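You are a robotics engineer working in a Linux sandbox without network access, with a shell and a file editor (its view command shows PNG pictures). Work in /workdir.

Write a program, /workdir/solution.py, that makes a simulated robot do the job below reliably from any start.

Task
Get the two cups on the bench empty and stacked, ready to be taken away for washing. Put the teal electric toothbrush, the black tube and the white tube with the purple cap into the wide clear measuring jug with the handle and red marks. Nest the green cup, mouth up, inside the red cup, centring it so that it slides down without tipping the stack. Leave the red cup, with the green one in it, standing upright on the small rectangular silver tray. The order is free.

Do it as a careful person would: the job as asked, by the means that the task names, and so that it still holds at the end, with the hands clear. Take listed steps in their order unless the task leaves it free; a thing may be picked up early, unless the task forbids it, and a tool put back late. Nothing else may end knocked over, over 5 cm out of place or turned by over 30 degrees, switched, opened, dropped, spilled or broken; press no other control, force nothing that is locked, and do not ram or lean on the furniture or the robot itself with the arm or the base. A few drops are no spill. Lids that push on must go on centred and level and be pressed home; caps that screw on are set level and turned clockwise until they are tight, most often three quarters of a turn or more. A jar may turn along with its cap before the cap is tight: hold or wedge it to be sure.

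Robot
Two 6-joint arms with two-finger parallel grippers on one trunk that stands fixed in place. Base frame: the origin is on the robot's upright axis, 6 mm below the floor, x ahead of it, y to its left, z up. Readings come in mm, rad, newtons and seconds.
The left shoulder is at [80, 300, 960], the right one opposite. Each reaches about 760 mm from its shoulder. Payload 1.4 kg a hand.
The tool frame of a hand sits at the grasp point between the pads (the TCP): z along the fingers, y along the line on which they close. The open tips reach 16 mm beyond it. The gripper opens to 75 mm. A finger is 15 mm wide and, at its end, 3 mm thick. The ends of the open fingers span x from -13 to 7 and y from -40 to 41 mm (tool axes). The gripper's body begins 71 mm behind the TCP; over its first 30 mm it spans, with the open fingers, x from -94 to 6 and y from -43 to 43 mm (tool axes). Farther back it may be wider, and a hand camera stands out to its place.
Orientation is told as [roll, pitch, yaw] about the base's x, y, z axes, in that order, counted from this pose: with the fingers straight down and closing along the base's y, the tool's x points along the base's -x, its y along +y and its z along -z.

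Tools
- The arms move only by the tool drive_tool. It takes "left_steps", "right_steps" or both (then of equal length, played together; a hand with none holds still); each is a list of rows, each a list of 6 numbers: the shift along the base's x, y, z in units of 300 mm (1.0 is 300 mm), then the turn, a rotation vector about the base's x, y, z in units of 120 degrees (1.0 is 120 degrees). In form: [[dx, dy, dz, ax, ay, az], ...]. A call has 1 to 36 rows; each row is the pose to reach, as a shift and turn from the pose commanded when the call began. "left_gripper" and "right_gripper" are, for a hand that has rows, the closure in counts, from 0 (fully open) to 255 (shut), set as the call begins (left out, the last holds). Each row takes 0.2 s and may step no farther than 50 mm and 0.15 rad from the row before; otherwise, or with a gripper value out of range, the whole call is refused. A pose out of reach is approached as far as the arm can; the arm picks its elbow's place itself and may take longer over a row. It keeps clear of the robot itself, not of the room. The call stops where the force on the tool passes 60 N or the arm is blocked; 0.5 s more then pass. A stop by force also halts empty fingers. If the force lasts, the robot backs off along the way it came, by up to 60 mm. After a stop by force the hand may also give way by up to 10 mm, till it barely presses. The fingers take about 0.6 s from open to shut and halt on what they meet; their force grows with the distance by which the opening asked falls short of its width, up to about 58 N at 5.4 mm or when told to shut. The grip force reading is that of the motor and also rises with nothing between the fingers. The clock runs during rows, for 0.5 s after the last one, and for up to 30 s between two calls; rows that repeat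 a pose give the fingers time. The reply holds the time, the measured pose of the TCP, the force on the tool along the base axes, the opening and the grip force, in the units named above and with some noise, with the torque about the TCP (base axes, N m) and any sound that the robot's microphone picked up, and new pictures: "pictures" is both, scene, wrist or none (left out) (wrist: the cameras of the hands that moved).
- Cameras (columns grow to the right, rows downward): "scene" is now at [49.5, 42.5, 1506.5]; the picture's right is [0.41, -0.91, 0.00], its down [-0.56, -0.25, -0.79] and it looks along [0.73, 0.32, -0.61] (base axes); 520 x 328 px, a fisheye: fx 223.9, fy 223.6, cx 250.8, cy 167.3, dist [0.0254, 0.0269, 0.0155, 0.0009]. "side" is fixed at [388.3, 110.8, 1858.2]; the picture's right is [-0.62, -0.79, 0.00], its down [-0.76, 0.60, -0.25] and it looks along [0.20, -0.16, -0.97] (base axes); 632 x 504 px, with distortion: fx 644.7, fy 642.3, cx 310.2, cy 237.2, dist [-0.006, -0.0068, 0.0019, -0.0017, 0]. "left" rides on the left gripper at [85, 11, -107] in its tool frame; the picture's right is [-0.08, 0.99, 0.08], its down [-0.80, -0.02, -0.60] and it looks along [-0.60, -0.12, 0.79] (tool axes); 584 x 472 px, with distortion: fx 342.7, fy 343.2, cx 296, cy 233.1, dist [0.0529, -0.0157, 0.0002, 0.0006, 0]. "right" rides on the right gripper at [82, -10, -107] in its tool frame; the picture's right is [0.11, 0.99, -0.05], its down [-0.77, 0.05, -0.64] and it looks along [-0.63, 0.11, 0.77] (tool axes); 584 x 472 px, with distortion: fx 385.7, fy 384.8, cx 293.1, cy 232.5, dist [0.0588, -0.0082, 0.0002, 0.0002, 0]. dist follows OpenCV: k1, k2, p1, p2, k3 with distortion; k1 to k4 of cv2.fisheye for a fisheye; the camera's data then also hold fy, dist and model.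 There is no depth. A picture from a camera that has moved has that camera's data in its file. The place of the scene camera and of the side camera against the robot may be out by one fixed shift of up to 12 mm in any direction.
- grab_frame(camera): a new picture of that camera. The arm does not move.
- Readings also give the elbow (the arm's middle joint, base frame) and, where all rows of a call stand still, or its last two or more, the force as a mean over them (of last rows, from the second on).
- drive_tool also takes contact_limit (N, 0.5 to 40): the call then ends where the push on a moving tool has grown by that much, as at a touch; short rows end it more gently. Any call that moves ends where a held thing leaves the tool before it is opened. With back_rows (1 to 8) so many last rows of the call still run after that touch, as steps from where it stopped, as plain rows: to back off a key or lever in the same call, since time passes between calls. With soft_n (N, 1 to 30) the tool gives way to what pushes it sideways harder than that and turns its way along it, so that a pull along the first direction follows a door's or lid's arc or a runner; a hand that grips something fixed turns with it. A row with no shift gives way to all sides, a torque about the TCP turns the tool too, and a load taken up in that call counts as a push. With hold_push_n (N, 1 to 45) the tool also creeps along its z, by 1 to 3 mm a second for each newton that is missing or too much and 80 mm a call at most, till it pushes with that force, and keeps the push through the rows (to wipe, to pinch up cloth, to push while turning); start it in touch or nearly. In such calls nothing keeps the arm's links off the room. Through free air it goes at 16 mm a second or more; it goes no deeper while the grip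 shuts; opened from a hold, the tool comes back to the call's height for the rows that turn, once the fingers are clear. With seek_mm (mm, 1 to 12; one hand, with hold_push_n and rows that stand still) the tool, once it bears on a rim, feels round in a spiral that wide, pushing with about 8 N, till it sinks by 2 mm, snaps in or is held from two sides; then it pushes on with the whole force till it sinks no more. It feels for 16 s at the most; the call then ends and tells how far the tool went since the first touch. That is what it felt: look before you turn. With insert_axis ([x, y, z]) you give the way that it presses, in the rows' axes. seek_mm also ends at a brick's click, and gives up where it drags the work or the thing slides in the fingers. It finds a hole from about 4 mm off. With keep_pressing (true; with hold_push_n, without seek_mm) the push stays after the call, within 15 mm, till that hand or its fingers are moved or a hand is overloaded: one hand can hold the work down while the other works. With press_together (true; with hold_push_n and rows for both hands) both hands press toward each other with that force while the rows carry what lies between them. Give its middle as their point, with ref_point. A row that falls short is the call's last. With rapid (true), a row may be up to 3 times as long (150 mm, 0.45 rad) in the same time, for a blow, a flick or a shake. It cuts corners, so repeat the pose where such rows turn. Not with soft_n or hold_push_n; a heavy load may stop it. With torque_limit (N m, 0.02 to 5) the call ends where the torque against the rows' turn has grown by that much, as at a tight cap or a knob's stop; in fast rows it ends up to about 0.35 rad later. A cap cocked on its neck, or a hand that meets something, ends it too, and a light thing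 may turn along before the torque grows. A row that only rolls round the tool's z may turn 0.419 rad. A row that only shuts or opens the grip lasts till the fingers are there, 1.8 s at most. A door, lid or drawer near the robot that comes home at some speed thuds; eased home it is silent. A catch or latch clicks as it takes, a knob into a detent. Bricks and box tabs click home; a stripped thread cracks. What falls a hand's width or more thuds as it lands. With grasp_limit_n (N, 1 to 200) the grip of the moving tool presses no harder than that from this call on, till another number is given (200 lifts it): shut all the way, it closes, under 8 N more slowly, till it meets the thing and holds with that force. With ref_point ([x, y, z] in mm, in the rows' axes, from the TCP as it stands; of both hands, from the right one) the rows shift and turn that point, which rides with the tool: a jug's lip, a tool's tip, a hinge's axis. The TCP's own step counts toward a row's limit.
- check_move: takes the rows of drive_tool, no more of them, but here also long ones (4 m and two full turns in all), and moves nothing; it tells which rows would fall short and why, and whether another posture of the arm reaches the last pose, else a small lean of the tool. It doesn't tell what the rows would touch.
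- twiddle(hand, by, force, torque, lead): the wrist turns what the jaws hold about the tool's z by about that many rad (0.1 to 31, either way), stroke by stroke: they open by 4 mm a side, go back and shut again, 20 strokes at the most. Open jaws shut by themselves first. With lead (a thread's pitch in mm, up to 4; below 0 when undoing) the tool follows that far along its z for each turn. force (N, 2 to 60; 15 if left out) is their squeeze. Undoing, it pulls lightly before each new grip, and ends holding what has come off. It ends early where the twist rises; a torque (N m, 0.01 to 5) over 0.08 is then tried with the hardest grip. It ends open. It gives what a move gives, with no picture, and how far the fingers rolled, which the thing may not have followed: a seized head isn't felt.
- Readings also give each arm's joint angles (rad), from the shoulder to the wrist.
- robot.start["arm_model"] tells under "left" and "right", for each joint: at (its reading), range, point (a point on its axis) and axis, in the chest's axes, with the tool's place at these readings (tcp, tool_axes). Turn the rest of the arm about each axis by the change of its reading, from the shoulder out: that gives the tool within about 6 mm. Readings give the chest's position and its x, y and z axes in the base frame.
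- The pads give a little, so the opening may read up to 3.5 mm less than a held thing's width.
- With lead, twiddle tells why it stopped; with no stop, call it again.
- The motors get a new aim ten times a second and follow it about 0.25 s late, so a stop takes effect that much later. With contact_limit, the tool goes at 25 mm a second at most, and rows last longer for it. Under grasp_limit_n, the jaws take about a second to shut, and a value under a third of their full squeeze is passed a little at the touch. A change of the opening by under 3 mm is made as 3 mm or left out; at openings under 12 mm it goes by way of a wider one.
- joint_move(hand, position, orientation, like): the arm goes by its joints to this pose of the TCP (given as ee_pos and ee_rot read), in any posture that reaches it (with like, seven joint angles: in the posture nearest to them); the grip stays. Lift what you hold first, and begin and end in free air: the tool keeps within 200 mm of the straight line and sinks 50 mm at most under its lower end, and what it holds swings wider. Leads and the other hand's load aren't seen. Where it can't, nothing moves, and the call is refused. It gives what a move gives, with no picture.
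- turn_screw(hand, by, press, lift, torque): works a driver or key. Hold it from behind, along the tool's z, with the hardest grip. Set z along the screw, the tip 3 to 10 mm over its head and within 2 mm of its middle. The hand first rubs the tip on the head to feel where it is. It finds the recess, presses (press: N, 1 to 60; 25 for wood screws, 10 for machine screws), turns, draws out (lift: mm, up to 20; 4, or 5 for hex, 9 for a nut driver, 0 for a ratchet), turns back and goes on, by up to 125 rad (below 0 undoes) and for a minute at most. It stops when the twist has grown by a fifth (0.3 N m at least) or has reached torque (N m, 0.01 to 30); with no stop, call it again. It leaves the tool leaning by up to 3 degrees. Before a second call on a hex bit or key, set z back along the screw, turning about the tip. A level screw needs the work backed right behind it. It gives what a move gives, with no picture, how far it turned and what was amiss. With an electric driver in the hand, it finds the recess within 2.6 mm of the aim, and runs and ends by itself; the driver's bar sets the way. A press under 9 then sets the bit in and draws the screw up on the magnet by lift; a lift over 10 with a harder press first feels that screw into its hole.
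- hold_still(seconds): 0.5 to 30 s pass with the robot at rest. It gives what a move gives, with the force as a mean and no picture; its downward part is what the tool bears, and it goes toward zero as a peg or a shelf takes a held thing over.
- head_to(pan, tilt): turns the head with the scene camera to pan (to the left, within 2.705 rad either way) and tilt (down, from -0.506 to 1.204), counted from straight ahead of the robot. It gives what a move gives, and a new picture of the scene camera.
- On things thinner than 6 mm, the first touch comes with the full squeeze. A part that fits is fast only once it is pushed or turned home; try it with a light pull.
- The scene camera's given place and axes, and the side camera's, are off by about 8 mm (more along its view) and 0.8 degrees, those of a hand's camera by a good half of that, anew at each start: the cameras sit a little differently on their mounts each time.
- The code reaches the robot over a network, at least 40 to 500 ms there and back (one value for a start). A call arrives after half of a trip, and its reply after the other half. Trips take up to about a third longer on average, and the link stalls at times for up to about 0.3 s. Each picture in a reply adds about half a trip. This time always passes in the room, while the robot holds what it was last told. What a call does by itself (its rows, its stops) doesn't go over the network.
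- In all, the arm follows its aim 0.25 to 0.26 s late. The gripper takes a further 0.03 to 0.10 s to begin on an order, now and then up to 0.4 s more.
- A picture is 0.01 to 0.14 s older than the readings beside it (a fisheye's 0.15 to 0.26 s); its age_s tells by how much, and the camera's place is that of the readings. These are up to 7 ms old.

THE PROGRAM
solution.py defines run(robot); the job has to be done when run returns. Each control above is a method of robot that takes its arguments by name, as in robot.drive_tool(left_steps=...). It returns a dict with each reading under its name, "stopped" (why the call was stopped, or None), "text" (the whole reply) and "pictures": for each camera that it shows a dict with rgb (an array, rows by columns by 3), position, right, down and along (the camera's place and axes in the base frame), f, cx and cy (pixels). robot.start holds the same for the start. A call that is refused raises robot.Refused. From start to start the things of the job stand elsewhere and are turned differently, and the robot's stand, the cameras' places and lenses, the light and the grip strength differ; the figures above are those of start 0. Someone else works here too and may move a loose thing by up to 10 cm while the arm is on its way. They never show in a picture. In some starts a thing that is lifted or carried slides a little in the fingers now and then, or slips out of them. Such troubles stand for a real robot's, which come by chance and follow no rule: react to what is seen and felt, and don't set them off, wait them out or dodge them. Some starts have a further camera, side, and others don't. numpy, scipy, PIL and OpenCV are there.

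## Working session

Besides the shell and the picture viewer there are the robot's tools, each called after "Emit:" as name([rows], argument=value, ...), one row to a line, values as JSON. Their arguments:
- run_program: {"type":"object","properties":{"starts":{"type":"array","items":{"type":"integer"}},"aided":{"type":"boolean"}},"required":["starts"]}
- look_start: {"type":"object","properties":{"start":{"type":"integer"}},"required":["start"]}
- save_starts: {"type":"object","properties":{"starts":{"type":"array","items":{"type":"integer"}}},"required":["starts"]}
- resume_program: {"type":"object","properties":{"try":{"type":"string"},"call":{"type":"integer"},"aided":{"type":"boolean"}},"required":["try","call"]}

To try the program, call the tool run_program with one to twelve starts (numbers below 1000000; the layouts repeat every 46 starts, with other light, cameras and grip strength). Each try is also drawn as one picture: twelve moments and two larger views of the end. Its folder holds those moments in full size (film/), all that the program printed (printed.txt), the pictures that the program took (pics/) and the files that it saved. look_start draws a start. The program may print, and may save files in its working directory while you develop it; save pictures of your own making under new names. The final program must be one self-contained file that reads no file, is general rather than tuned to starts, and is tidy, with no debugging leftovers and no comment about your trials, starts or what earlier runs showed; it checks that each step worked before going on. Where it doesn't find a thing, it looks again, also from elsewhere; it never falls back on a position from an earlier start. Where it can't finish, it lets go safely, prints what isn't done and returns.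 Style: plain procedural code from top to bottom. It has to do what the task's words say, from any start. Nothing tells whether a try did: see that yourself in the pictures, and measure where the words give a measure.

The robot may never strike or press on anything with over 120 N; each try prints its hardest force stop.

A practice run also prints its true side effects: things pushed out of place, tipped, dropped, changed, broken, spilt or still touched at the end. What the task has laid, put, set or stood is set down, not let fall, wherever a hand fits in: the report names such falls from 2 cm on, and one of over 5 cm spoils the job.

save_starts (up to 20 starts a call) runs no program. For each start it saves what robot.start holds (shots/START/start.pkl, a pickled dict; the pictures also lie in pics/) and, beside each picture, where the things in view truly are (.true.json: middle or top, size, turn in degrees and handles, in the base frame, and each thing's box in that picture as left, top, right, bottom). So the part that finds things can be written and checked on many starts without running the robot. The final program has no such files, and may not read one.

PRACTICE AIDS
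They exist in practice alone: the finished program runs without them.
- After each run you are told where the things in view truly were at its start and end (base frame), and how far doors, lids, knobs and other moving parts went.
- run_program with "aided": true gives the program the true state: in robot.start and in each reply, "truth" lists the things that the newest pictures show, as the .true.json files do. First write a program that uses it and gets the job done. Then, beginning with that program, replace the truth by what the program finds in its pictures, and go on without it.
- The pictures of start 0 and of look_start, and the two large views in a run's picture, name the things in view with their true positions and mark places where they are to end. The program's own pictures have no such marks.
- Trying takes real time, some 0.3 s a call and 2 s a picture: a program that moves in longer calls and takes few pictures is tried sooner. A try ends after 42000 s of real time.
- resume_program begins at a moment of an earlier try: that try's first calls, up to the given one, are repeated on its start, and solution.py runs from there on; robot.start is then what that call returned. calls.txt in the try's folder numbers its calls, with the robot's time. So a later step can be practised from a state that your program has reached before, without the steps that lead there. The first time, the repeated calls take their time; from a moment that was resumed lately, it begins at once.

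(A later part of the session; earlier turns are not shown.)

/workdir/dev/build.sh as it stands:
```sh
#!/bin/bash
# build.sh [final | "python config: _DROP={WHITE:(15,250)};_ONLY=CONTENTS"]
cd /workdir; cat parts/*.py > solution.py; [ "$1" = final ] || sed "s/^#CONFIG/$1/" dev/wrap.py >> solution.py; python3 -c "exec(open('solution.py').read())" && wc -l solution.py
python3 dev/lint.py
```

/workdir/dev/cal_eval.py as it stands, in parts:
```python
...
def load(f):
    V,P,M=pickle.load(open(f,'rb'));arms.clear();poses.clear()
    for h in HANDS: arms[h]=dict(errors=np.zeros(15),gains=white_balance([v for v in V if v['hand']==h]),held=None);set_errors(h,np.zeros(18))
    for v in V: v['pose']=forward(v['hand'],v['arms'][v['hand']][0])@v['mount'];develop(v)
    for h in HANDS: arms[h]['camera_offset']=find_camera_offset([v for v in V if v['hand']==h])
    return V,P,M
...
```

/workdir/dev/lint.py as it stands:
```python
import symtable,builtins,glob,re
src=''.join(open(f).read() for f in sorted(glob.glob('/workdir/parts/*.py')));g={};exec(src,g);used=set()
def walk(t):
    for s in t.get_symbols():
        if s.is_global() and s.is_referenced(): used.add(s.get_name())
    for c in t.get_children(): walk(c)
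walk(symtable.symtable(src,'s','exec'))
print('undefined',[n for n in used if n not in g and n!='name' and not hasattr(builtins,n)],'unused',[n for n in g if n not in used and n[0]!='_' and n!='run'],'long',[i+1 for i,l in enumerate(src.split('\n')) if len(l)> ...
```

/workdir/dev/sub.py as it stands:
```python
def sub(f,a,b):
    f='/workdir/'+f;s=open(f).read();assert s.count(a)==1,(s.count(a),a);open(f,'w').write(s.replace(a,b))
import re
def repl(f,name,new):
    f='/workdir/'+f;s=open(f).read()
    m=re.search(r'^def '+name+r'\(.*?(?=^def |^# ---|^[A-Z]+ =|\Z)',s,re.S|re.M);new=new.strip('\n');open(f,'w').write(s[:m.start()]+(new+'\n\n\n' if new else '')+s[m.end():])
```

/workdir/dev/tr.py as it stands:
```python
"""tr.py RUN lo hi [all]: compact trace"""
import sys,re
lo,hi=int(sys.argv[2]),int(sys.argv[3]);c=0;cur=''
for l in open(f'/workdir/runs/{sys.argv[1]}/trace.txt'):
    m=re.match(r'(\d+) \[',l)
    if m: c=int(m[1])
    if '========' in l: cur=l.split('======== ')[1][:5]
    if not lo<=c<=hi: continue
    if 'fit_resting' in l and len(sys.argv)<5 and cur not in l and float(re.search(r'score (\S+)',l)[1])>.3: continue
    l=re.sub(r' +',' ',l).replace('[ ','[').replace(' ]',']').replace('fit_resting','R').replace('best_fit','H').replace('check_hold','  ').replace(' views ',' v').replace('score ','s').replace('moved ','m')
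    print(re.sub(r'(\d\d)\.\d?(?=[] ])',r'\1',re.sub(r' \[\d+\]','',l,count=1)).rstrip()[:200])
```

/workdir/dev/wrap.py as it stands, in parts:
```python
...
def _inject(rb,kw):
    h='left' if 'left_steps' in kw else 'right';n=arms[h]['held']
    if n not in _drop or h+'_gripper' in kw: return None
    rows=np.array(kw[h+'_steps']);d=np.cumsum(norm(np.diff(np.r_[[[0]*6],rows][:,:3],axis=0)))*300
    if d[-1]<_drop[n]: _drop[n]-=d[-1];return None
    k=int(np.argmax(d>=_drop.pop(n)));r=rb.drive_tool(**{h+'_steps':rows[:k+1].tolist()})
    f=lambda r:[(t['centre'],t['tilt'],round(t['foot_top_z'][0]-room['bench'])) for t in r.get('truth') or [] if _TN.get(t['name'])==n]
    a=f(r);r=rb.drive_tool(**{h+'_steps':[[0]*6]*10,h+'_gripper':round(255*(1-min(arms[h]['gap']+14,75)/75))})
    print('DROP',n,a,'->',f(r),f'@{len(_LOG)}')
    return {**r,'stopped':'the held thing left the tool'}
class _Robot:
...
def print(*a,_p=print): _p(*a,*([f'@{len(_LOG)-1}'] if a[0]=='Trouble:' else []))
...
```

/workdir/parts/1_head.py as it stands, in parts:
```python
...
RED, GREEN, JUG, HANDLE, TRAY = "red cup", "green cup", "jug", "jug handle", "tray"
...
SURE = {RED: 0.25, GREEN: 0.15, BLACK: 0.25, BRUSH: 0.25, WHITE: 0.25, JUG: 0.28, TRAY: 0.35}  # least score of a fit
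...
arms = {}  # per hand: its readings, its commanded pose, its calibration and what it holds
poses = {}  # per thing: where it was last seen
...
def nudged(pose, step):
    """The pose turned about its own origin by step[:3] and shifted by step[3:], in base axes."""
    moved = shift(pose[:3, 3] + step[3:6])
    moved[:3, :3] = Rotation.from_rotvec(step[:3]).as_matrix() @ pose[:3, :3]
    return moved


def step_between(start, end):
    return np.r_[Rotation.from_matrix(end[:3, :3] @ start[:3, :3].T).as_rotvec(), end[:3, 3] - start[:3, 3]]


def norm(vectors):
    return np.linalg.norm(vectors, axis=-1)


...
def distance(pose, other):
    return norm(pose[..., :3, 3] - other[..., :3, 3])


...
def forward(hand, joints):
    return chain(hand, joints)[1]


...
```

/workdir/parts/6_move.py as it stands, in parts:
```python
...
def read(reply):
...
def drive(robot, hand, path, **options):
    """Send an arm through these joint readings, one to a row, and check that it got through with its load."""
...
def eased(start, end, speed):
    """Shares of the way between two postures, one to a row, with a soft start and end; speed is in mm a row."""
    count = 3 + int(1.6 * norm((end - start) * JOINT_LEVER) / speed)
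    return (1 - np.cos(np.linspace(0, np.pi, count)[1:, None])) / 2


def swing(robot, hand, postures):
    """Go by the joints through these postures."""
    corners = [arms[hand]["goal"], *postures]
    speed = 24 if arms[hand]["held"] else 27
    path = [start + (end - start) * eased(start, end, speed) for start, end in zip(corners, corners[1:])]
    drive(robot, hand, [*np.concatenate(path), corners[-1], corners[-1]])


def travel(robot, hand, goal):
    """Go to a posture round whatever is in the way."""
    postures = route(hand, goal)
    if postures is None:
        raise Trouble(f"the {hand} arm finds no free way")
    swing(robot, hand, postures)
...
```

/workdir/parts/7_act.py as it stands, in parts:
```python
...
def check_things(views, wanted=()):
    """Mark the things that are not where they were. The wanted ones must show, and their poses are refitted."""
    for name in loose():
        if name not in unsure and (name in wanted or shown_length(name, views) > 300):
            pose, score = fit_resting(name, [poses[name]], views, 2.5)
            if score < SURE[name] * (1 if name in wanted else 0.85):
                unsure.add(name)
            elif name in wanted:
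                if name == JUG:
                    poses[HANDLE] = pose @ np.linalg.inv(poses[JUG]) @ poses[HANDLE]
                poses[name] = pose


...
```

```bash
cd /workdir; python3 dev/tr.py 019_start10 248 270 | cut -c1-170; echo; python3 dev/tr.py 019_start14 190 210 | cut -c1-170; cat > dev/moves.py <<'E'
"""moves.py RUN [name]: when things moved while not held"""
import pickle,sys,numpy as np
L=pickle.load(open(f'/workdir/runs/{sys.argv[1]}/log.pkl','rb'));last={}
for i,(m,kw,r) in enumerate(L):
    for q in r.get('truth') or []:
        if 'yaw' in q and any(k in q['name'] for k in sys.argv[2:]):
            v=np.r_[q['centre'],q['yaw'],q['tilt']]
            if abs(v-last.get(q['name'],0)).max()>3: print(i,q['name'],v.astype(int).tolist(),[k for k in kw if 'steps' in k or 'gripper' in k]);last[q['name']]=v
    for l in r['text'].split('\n'):
        if 'heard' in l: print(i,l)
E
python3 dev/moves.py 019_start11 jug hair
```

```text
251 H tooth [628 -272 940] tilt 1.8 err [0.2 2. -1.8] ttilt 1 s0.26 m6.5 v2
251    False gap 6.8 hold [-2.8 0.4 161] h-1 p85
253 set_fingers right 16 -> 15 F 0.0
257 R tooth [628 -270 934] tilt 0.0 err [1.4 0.9 0.4] ttilt 0 s0.59 m3.9 v2
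257 plan_move ======== black tube right cost 6.3 width 55 [673 -41 1006] h16 p80 stop None
260 travel right miss [1.5 0.4 20] [2. -1.6 -0.1] lead [0. 0. 0. 0. 0. 0.] F [-4.0, -1.9, 0.4]
264 R black [672 -41 926] tilt 0.0 err [-1.2 0.2 0.4] ttilt 0 dyaw -1 s0.54 m0.4 v3
265 glide right miss [1.2 -0.5 21] [2. -1.6 -0.2] lead [0. 0. 0. 0. 0. 0.] F [-5.0, -1.6, -1.1]
265 settle right miss [1.2 -0.5 21] [2. -1.6 -0.2] lead [0. 0. 0. 0. 0. 0.] F [-5.0, -1.6, -1.1]
267 R black [672 -41 926] tilt 0.0 err [-1.1 0.3 0.3] ttilt 0 dyaw -0 s0.51 m0.2 v2
268 glide right miss [0.8 -0.4 21] [2. -1.4 -0.3] lead [0. 0. 0. 0. 0. 0.] F [-6.3, -2.2, -0.9]
268 settle right miss [0.8 -0.4 21] [2. -1.4 -0.3] lead [0. 0. 0. 0. 0. 0.] F [-6.3, -2.2, -0.9]
Trouble: the right hand can't get at the black tube @268

195 R black [665 -26 910] tilt 0.0 err [0.3 -0.6 -0.5] ttilt 0 dyaw -0 s0.72 m4.1 v6
195 R tooth [810 95 918] tilt 0.0 err [1268 681 913] ttilt 91 s0.06 m268 v6
195 R tooth [573 122 908] tilt 34 err [1031 708 904] ttilt 91 s0.03 m66 v6
195 R tooth [918 157 823] tilt 90 err [1376 744 818] ttilt 91 s0.04 m2.0 v6
195 plan_move ======== white tube left cost inf width 18 [587 -377 818] h63 p102 stop None
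195 plan_move ======== black tube left cost 9.0 width 7 [665 -26 990] h-67 p100 stop None
196 set_fingers left 29 -> 29 F 0.1
200 travel left miss [-0.3 0.1 26] [-1.2 -2.1 -0.1] lead [0. 0. 0. 0. 0. 0.] F [-0.6, 0.2, 1.2]
205 R black [663 -28 910] tilt 0.0 err [-1.6 -2. -0.3] ttilt 0 dyaw -0 s0.66 m2.4 v3
206 glide left miss [-2.5 0.5 25] [-0.9 -2.3 -0.2] lead [0. 0. 0. 0. 0. 0.] F [-5.8, 2.3, 1.3]
206 settle left miss [-2.5 0.5 25] [-0.9 -2.3 -0.2] lead [0. 0. 0. 0. 0. 0.] F [-5.8, 2.3, 1.3]
208 R black [664 -31 910] tilt 0.0 err [-0.3 -5.5 -0.6] ttilt 0 dyaw -1 s0.62 m3.7 v2
209 glide left miss [-2.1 0.2 26] [-0.9 -2.3 0.2] lead [0. 0. 0. 0. 0. 0.] F [-7.7, 3.6, 0.6]
209 settle left miss [-2.1 0.2 26] [-0.9 -2.3 0.2] lead [0. 0. 0. 0. 0. 0.] F [-7.7, 3.6, 0.6]
Trouble: the left hand can't get at the black tube @209
210 set_fingers left 38 -> 38 F 0.0
0 measuring jug [671, -161, 890, 91, 0] []
0 hair gel tube [543, -143, 880, 33, 0] []
52 hair dryer [882, 140, 853, -89, 3] ['left_steps']
65 hair gel tube [544, -143, 907, 32, 2] ['right_steps']
71 measuring jug [681, -141, 890, 48, 0] ['right_steps']
71 hair gel tube [622, -74, 828, -62, 94] ['right_steps']
71 heard: thud
113 heard: thud
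```

```bash
cd /workdir; python3 - <<'E'
exec(open('dev/sub.py').read())
repl('parts/6_move.py','swing','''
def swing(robot, hand, postures):
    """Go by the joints through these postures, which lie in free air."""
    arm = arms[hand]
    corners = [arm["goal"], *postures]
    speed = 24 if arm["held"] else 27
    path = [start + (end - start) * eased(start, end, speed) for start, end in zip(corners, corners[1:])]
    drive(robot, hand, [*np.concatenate(path), corners[-1], corners[-1]])
    miss = step_between(forward(hand, arm["goal"]), forward(hand, arm["joints"]))
    if norm(miss[3:]) > 9:  # a stop has left the robot's command elsewhere than it was taken to be
        arm["aim"] = nudged(arm["aim"], 0.8 * miss)
        drive(robot, hand, [arm["goal"]] * 3)
''')
sub('dev/wrap.py','''    return {**r,'stopped':'the held thing left the tool'}''','''    R=Rotation.from_rotvec(np.radians(rows[:,3:]*120));rest=np.c_[rows[:,:3]-rows[k,:3],np.degrees((R*R[k].inv()).as_rotvec())/120][k:]
    return {**rb.drive_tool(**{h+'_steps':rest.tolist()}),h+'_finger_gap':0}''')
E
grep -h "travel.*miss" runs/01[56]*/trace.txt | sed 's/lead.*//' | tr -s ' ' | cut -d' ' -f1,4- | head -40; python3 dev/tr.py 019_start9 110 152 | cut -c1-150 | grep -v "^1[0-9][0-9] R"; python3 dev/tr.py 019_start12 84 100 all| cut -c1-150; dev/build.sh
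```

```text
78 right miss [0.7 0.1 6.4] [ 0.4 -1.1 0.2] 
76 right miss [-1. 0.4 15.1] [-0. -1.9 0.1] 
271 left miss [ 1.3 -0.8 7.2] [-0.2 -1. -0. ] 
277 left miss [ 1.2 -0.1 6.7] [-0.4 -0.8 0.1] 
72 right miss [2.3 1. 8.2] [ 0.2 -1.2 0.1] 
320 left miss [-2.3 -2.5 -6. ] [ 0.3 1.3 -0.2] 
297 left miss [3. 0.6 5.8] [-0.2 -0.7 0.5] 
75 right miss [0.6 0.9 9.3] [ 0.5 -1.1 0.1] 
214 right miss [-3.4 -1.7 6.2] [-0.1 -0.3 -0.2] 
241 left miss [-0.4 -1.4 7.2] [ 0.3 0.5 -0.2] 
275 left miss [ 0.9 -1.6 7.7] [-0.3 -0.3 -0.3] 
296 left miss [ 0.7 -1.2 6.4] [ 0.1 0.3 -0. ] 
111 set_fingers right 30 -> 30 F 0.0
124 plan_move ======== white tube left cost inf width 18 [719 -212 826] h150 p102 stop None
124 plan_move ======== toothbrush right cost 2.9 width 8 [578 40 975] h50 p74 stop None
125 set_fingers right 30 -> 29 F 0.1
129 travel right miss [-0.2 -1.4 19] [2.2 -0.4 -0.9] lead [0. 0. 0. 0. 0. 0.] F [-0.5, 0.9, 0.7]
134 glide right miss [0.6 0.8 20] [2.5 -0.6 -0.9] lead [0. 0. 0. 0. 0. 0.] F [-4.2, -2.3, 0.2]
134 settle right miss [0.6 0.8 20] [2.5 -0.6 -0.9] lead [0. 0. 0. 0. 0. 0.] F [-4.2, -2.3, 0.2]
137 glide right miss [0. -1.6 21] [2.3 -0.6 -1.1] lead [0. 0. 0. 0. 0. 0.] F [-4.0, -3.6, -0.4]
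137 settle right miss [0. -1.6 21] [2.3 -0.6 -1.1] lead [0. 0. 0. 0. 0. 0.] F [-4.0, -3.6, -0.4]
Trouble: the right hand can't get at the toothbrush @137
138 set_fingers right 39 -> 38 F 0.1
151 STOP None ['left_ft_force: [1.1, 1.1, 0.6]', 'left_grip_force: 0.1', 'right_ft_force: [-1.8, -0.7, -1.5]', 'right_grip_force: 0.1', 'right hand ou
Trouble: the right arm: out of reach @151
87 R red c [655 31 879] tilt 0.0 err [-6.7 -5.3 3.2] ttilt 0 s0.55 m17 v6
87 R green [537 31 872] tilt 0.0 err [-0.7 0.1 0.6] ttilt 0 s0.44 m1.6 v6
87 R black [655 26 928] tilt 0.0 err [-1.4 -1.5 -1.] ttilt 0 dyaw -1 s0.65 m13 v6
87 R tooth [537 31 937] tilt 0.0 err [-0.7 0.5 -0.4] ttilt 0 s0.58 m0.2 v6
87 R jug [576 -243 904] tilt 0.0 err [-3.2 3. 2.3] ttilt 0 s0.46 m3.9 v6
87 R tray [590 158 836] tilt 0.0 err [-2.7 1.2 -0.8] ttilt 0 s0.58 m2.1 v6
87 R white [536 -116 893] tilt 5.8 err [-17 -52 51] ttilt 95 dyaw -53 s0.17 m159 v6
87 R white [408 -164 890] tilt 33 err [-145 -100 47] ttilt 95 dyaw -7 s0.13 m9.4 v6
87 R white [553 -64 842] tilt 95 err [-1.3 -0.7 0.1] ttilt 95 dyaw -0 s0.65 m3.9 v6
87 plan_move ======== white tube left cost inf width 18 [568 -20 838] h-139 p102 stop None
87 plan_move ======== toothbrush right cost 2.6 width 8 [537 31 996] h32 p85 stop None
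88 set_fingers right 30 -> 29 F 0.0
90 R tray [592 157 836] tilt 0.0 err [-1.3 0.2 -1.1] ttilt 0 s0.67 m1.2 v1
91 travel right miss [1.3 -2.4 8.8] [0.9 -0.8 -0.] lead [0. 0. 0. 0. 0. 0.] F [0.3, 0.8, 2.5]
96 R red c [648 15 876] tilt 0.0 err [-13 -21 -0.3] ttilt 0 s0.06 m0.6 v3
96 R green [538 30 870] tilt 0.0 err [0.5 -0.9 -0.8] ttilt 0 s0.37 m1.5 v3
96 R black [656 28 927] tilt 0.0 err [-1.2 0.6 -2.] ttilt 0 dyaw -0 s0.67 m15 v3
96 R tooth [538 32 935] tilt 0.0 err [-0.1 0.8 -1.9] ttilt 0 s0.57 m1.7 v3
96 R white [552 -63 845] tilt 92 err [-1.4 -0.1 3.] ttilt 95 dyaw 1 s0.56 m1.3 v3
96 R jug [578 -241 905] tilt 0.0 err [-1.1 4.2 3.9] ttilt 0 s0.39 m4.3 v3
96 R tray [592 157 837] tilt 0.0 err [-0.4 -0.3 -0.5] ttilt 0 s0.66 m1.7 v3
Trouble: not seen where expected: red cup @96
97 set_fingers right 38 -> 38 F 0.0
1619 solution.py
undefined [] unused ['build_edges'] long []
```

```bash
cd /workdir; python3 - <<'E'
import re,glob,collections,numpy as np
D=collections.defaultdict(list)
for p in glob.glob('runs/01[56]*/trace.txt'):
    for l in open(p):
        m=re.match(r'(\d+) .*fit_resting (\w+).*score (\S+) moved (\S+) views (\d+)',l)
        if m and int(m[5])<7 and float(m[3])>.15:
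            D[m[2]].append(float(m[4]))
            if float(m[4])>8.5: print(p[5:16],re.sub(' +',' ',l.strip())[:140])
for k,v in D.items(): print(k,len(v),np.percentile(v,[50,90,99,100]).round(1))
E
```

```text
016_start3/ 74 [56] fit_resting jug [619. -53. 893.] tilt 0.0 err [-0.7 10.2 4.6] ttilt 0 score 0.39 moved 9.3 views 1
016_start3/ 307 [76] fit_resting green [636. 259. 869.7] tilt 0.0 err [-5. -0.8 2.3] ttilt 0 score 1.00 moved 91.5 views 6
016_start8/ 89 [52] fit_resting jug [ 585.4 -236.5 903.7] tilt 0.0 err [-9.9 0.2 7.4] ttilt 0 score 0.40 moved 9.1 views 2
016_start8/ 94 [53] fit_resting jug [ 583.3 -236.6 903.9] tilt 0.0 err [-11.9 0. 7.6] ttilt 0 score 0.41 moved 11.1 views 2
016_start8/ 100 [53] fit_resting white [ 597.2 -250. 893.2] tilt 0.0 err [-5.3 -1.1 2.9] ttilt 0 dyaw -2 score 0.57 moved 8.8 views 2
016_start8/ 100 [53] fit_resting jug [ 579.6 -236. 906.3] tilt 0.0 err [-15.7 0.7 9.9] ttilt 0 score 0.41 moved 15.4 views 2
016_start8/ 306 [72] fit_resting green [601.4 207.1 876.9] tilt 0.0 err [-2. -2. 1.6] ttilt 0 score 1.00 moved 205.0 views 6
015_start6/ 193 [71] fit_resting black [ 592.1 -274.9 917.8] tilt 0.0 err [-0.1 -0.3 3. ] ttilt 0 dyaw 1 score 0.48 moved 9.8 views 2
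015_start6/ 247 [75] fit_resting red c [661.1 122.2 874.6] tilt 11.0 err [-6.2 0.7 0.8] ttilt 11 score 0.52 moved 10.2 views 2
016_start2/ 205 [64] fit_resting tooth [ 590.2 -296.9 931.9] tilt 0.0 err [-1.1 0.8 1.5] ttilt 0 score 0.37 moved 35.2 views 6
016_start2/ 312 [73] fit_resting green [612.6 214.3 875.3] tilt 0.0 err [ 0.3 -1. 0.9] ttilt 0 score 1.00 moved 189.4 views 6
016_start4/ 167 [61] fit_resting black [679.3 63.8 916.2] tilt 0.0 err [1.7 0.3 1.1] ttilt 0 dyaw -2 score 0.57 moved 12.0 views 3
016_start4/ 191 [66] fit_resting tooth [ 640.7 -107.1 923.6] tilt 0.0 err [ 0.1 -0.6 1.4] ttilt 0 score 0.35 moved 64.7 views 6
016_start4/ 230 [72] fit_resting jug [ 657.2 -129.2 886.6] tilt 0.0 err [-6.4 -0.7 -0.6] ttilt 0 score 0.39 moved 10.5 views 2
016_start4/ 329 [81] fit_resting tooth [ 640.9 -106.7 923.9] tilt 0.0 err [ 0.3 -0.2 1.8] ttilt 0 score 0.18 moved 308.9 views 6
016_start4/ 351 [89] fit_resting tooth [ 641.1 -106.7 922.7] tilt 0.0 err [ 0.5 -0.2 0.5] ttilt 0 score 0.29 moved 291.0 views 6
016_start4/ 351 [91] fit_resting white [ 681.6 -115.8 882.5] tilt 0.0 err [ 1.1 -0.3 1.3] ttilt 0 dyaw 3 score 0.20 moved 265.5 views 6
016_start4/ 351 [93] fit_resting white [688.1 265.5 819.3] tilt 102.4 err [ 7.6 381. -61.8] ttilt 0 dyaw -29 score 0.17 moved 52.8 views 6
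016_start4/ 374 [99] fit_resting white [ 680.5 -113.8 882.7] tilt 0.0 err [-0. 1.7 1.5] ttilt 0 dyaw 2 score 0.29 moved 134.6 views 6
016_start4/ 374 [101] fit_resting white [ 760.2 -314.5 837.6] tilt 86.0 err [ 79.6 -199. -43.6] ttilt 0 dyaw 29 score 0.20 moved 14.5 views 6
016_start5/ 301 [72] fit_resting jug [ 597.2 -195.7 904.3] tilt 0.0 err [-1.5 -0.2 3.2] ttilt 0 score 0.42 moved 10.2 views 4
016_start7/ 300 [76] fit_resting jug [ 544.3 -249.8 895.1] tilt 0.0 err [-2.5 0.4 0.6] ttilt 0 score 0.42 moved 11.3 views 4
016_start20 99 [50] fit_resting white [ 642.4 -228.4 884.1] tilt 0.0 err [-0.4 0.3 0.2] ttilt 0 dyaw 0 score 0.41 moved 10.7 views 2
016_start20 206 [63] fit_resting tooth [ 613.2 -258. 922.1] tilt 0.0 err [ 1.3 0.7 -2.8] ttilt 0 score 0.33 moved 65.2 views 6
016_start20 352 [75] fit_resting green [640.9 304.1 872.5] tilt 0.0 err [-4. -2.2 3.7] ttilt 0 score 1.00 moved 156.8 views 6
015_start1/ 97 [72] fit_resting jug [ 543.1 -174.8 887.6] tilt 0.0 err [-7.7 1.3 3.9] ttilt 0 score 0.38 moved 9.0 views 2
015_start1/ 140 [78] fit_resting jug [ 547.1 -177.5 883.6] tilt 0.0 err [-3.6 -1.4 -0.2] ttilt 0 score 0.41 moved 8.7 views 2
016_start17 374 [73] fit_resting white [ 674. -194.4 885.5] tilt 0.0 err [1.6 1.2 1.2] ttilt 0 dyaw 0 score 0.37 moved 11.4 views 6
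016_start17 374 [74] fit_resting white [ 673.9 -194.3 885.7] tilt 0.0 err [1.5 1.3 1.4] ttilt 0 dyaw 0 score 0.37 moved 53.0 views 6
016_start17 374 [74] fit_resting white [ 834.4 -403.2 833. ] tilt 92.0 err [ 162. -207.6 -51.3] ttilt 0 dyaw -14 score 0.17 moved 103.2 views 6
016_start17 407 [77] fit_resting green [744.5 224.5 872. ] tilt 0.0 err [-3.9 -1.9 2.7] ttilt 0 score 1.00 moved 170.9 views 6
jug 316 [ 3.   6.6 10.5 15.4]
red 199 [ 2.6  4.8  6.5 10.2]
green 147 [  1.8   3.4 180.9 205. ]
black 128 [ 1.4  3.5  9.4 12. ]
tooth 123 [  1.7   4.1 241.3 308.9]
white 114 [  1.6   6.4 130.5 265.5]
tray 213 [1.6 3.1 5.6 7.2]
```

```bash
cd /workdir; python3 - <<'E'
exec(open('dev/sub.py').read())
sub('parts/6_move.py','''    if norm(miss[3:]) > 9:  # a stop has left the robot's command elsewhere than it was taken to be
''','''    if norm(miss[3:]) > 9 and not arm["held"]:  # a stop has left the robot's command elsewhere than reckoned
''')
sub('parts/7_act.py','''            if score < SURE[name] * (1 if name in wanted else 0.85):
''','''            moved = distance(pose, poses[name]) > (18 if name == JUG else 12)
            if moved or score < SURE[name] * (1 if name in wanted else 0.85):
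''')
E
dev/build.sh
```

```text
1620 solution.py
undefined [] unused ['build_edges'] long []
```

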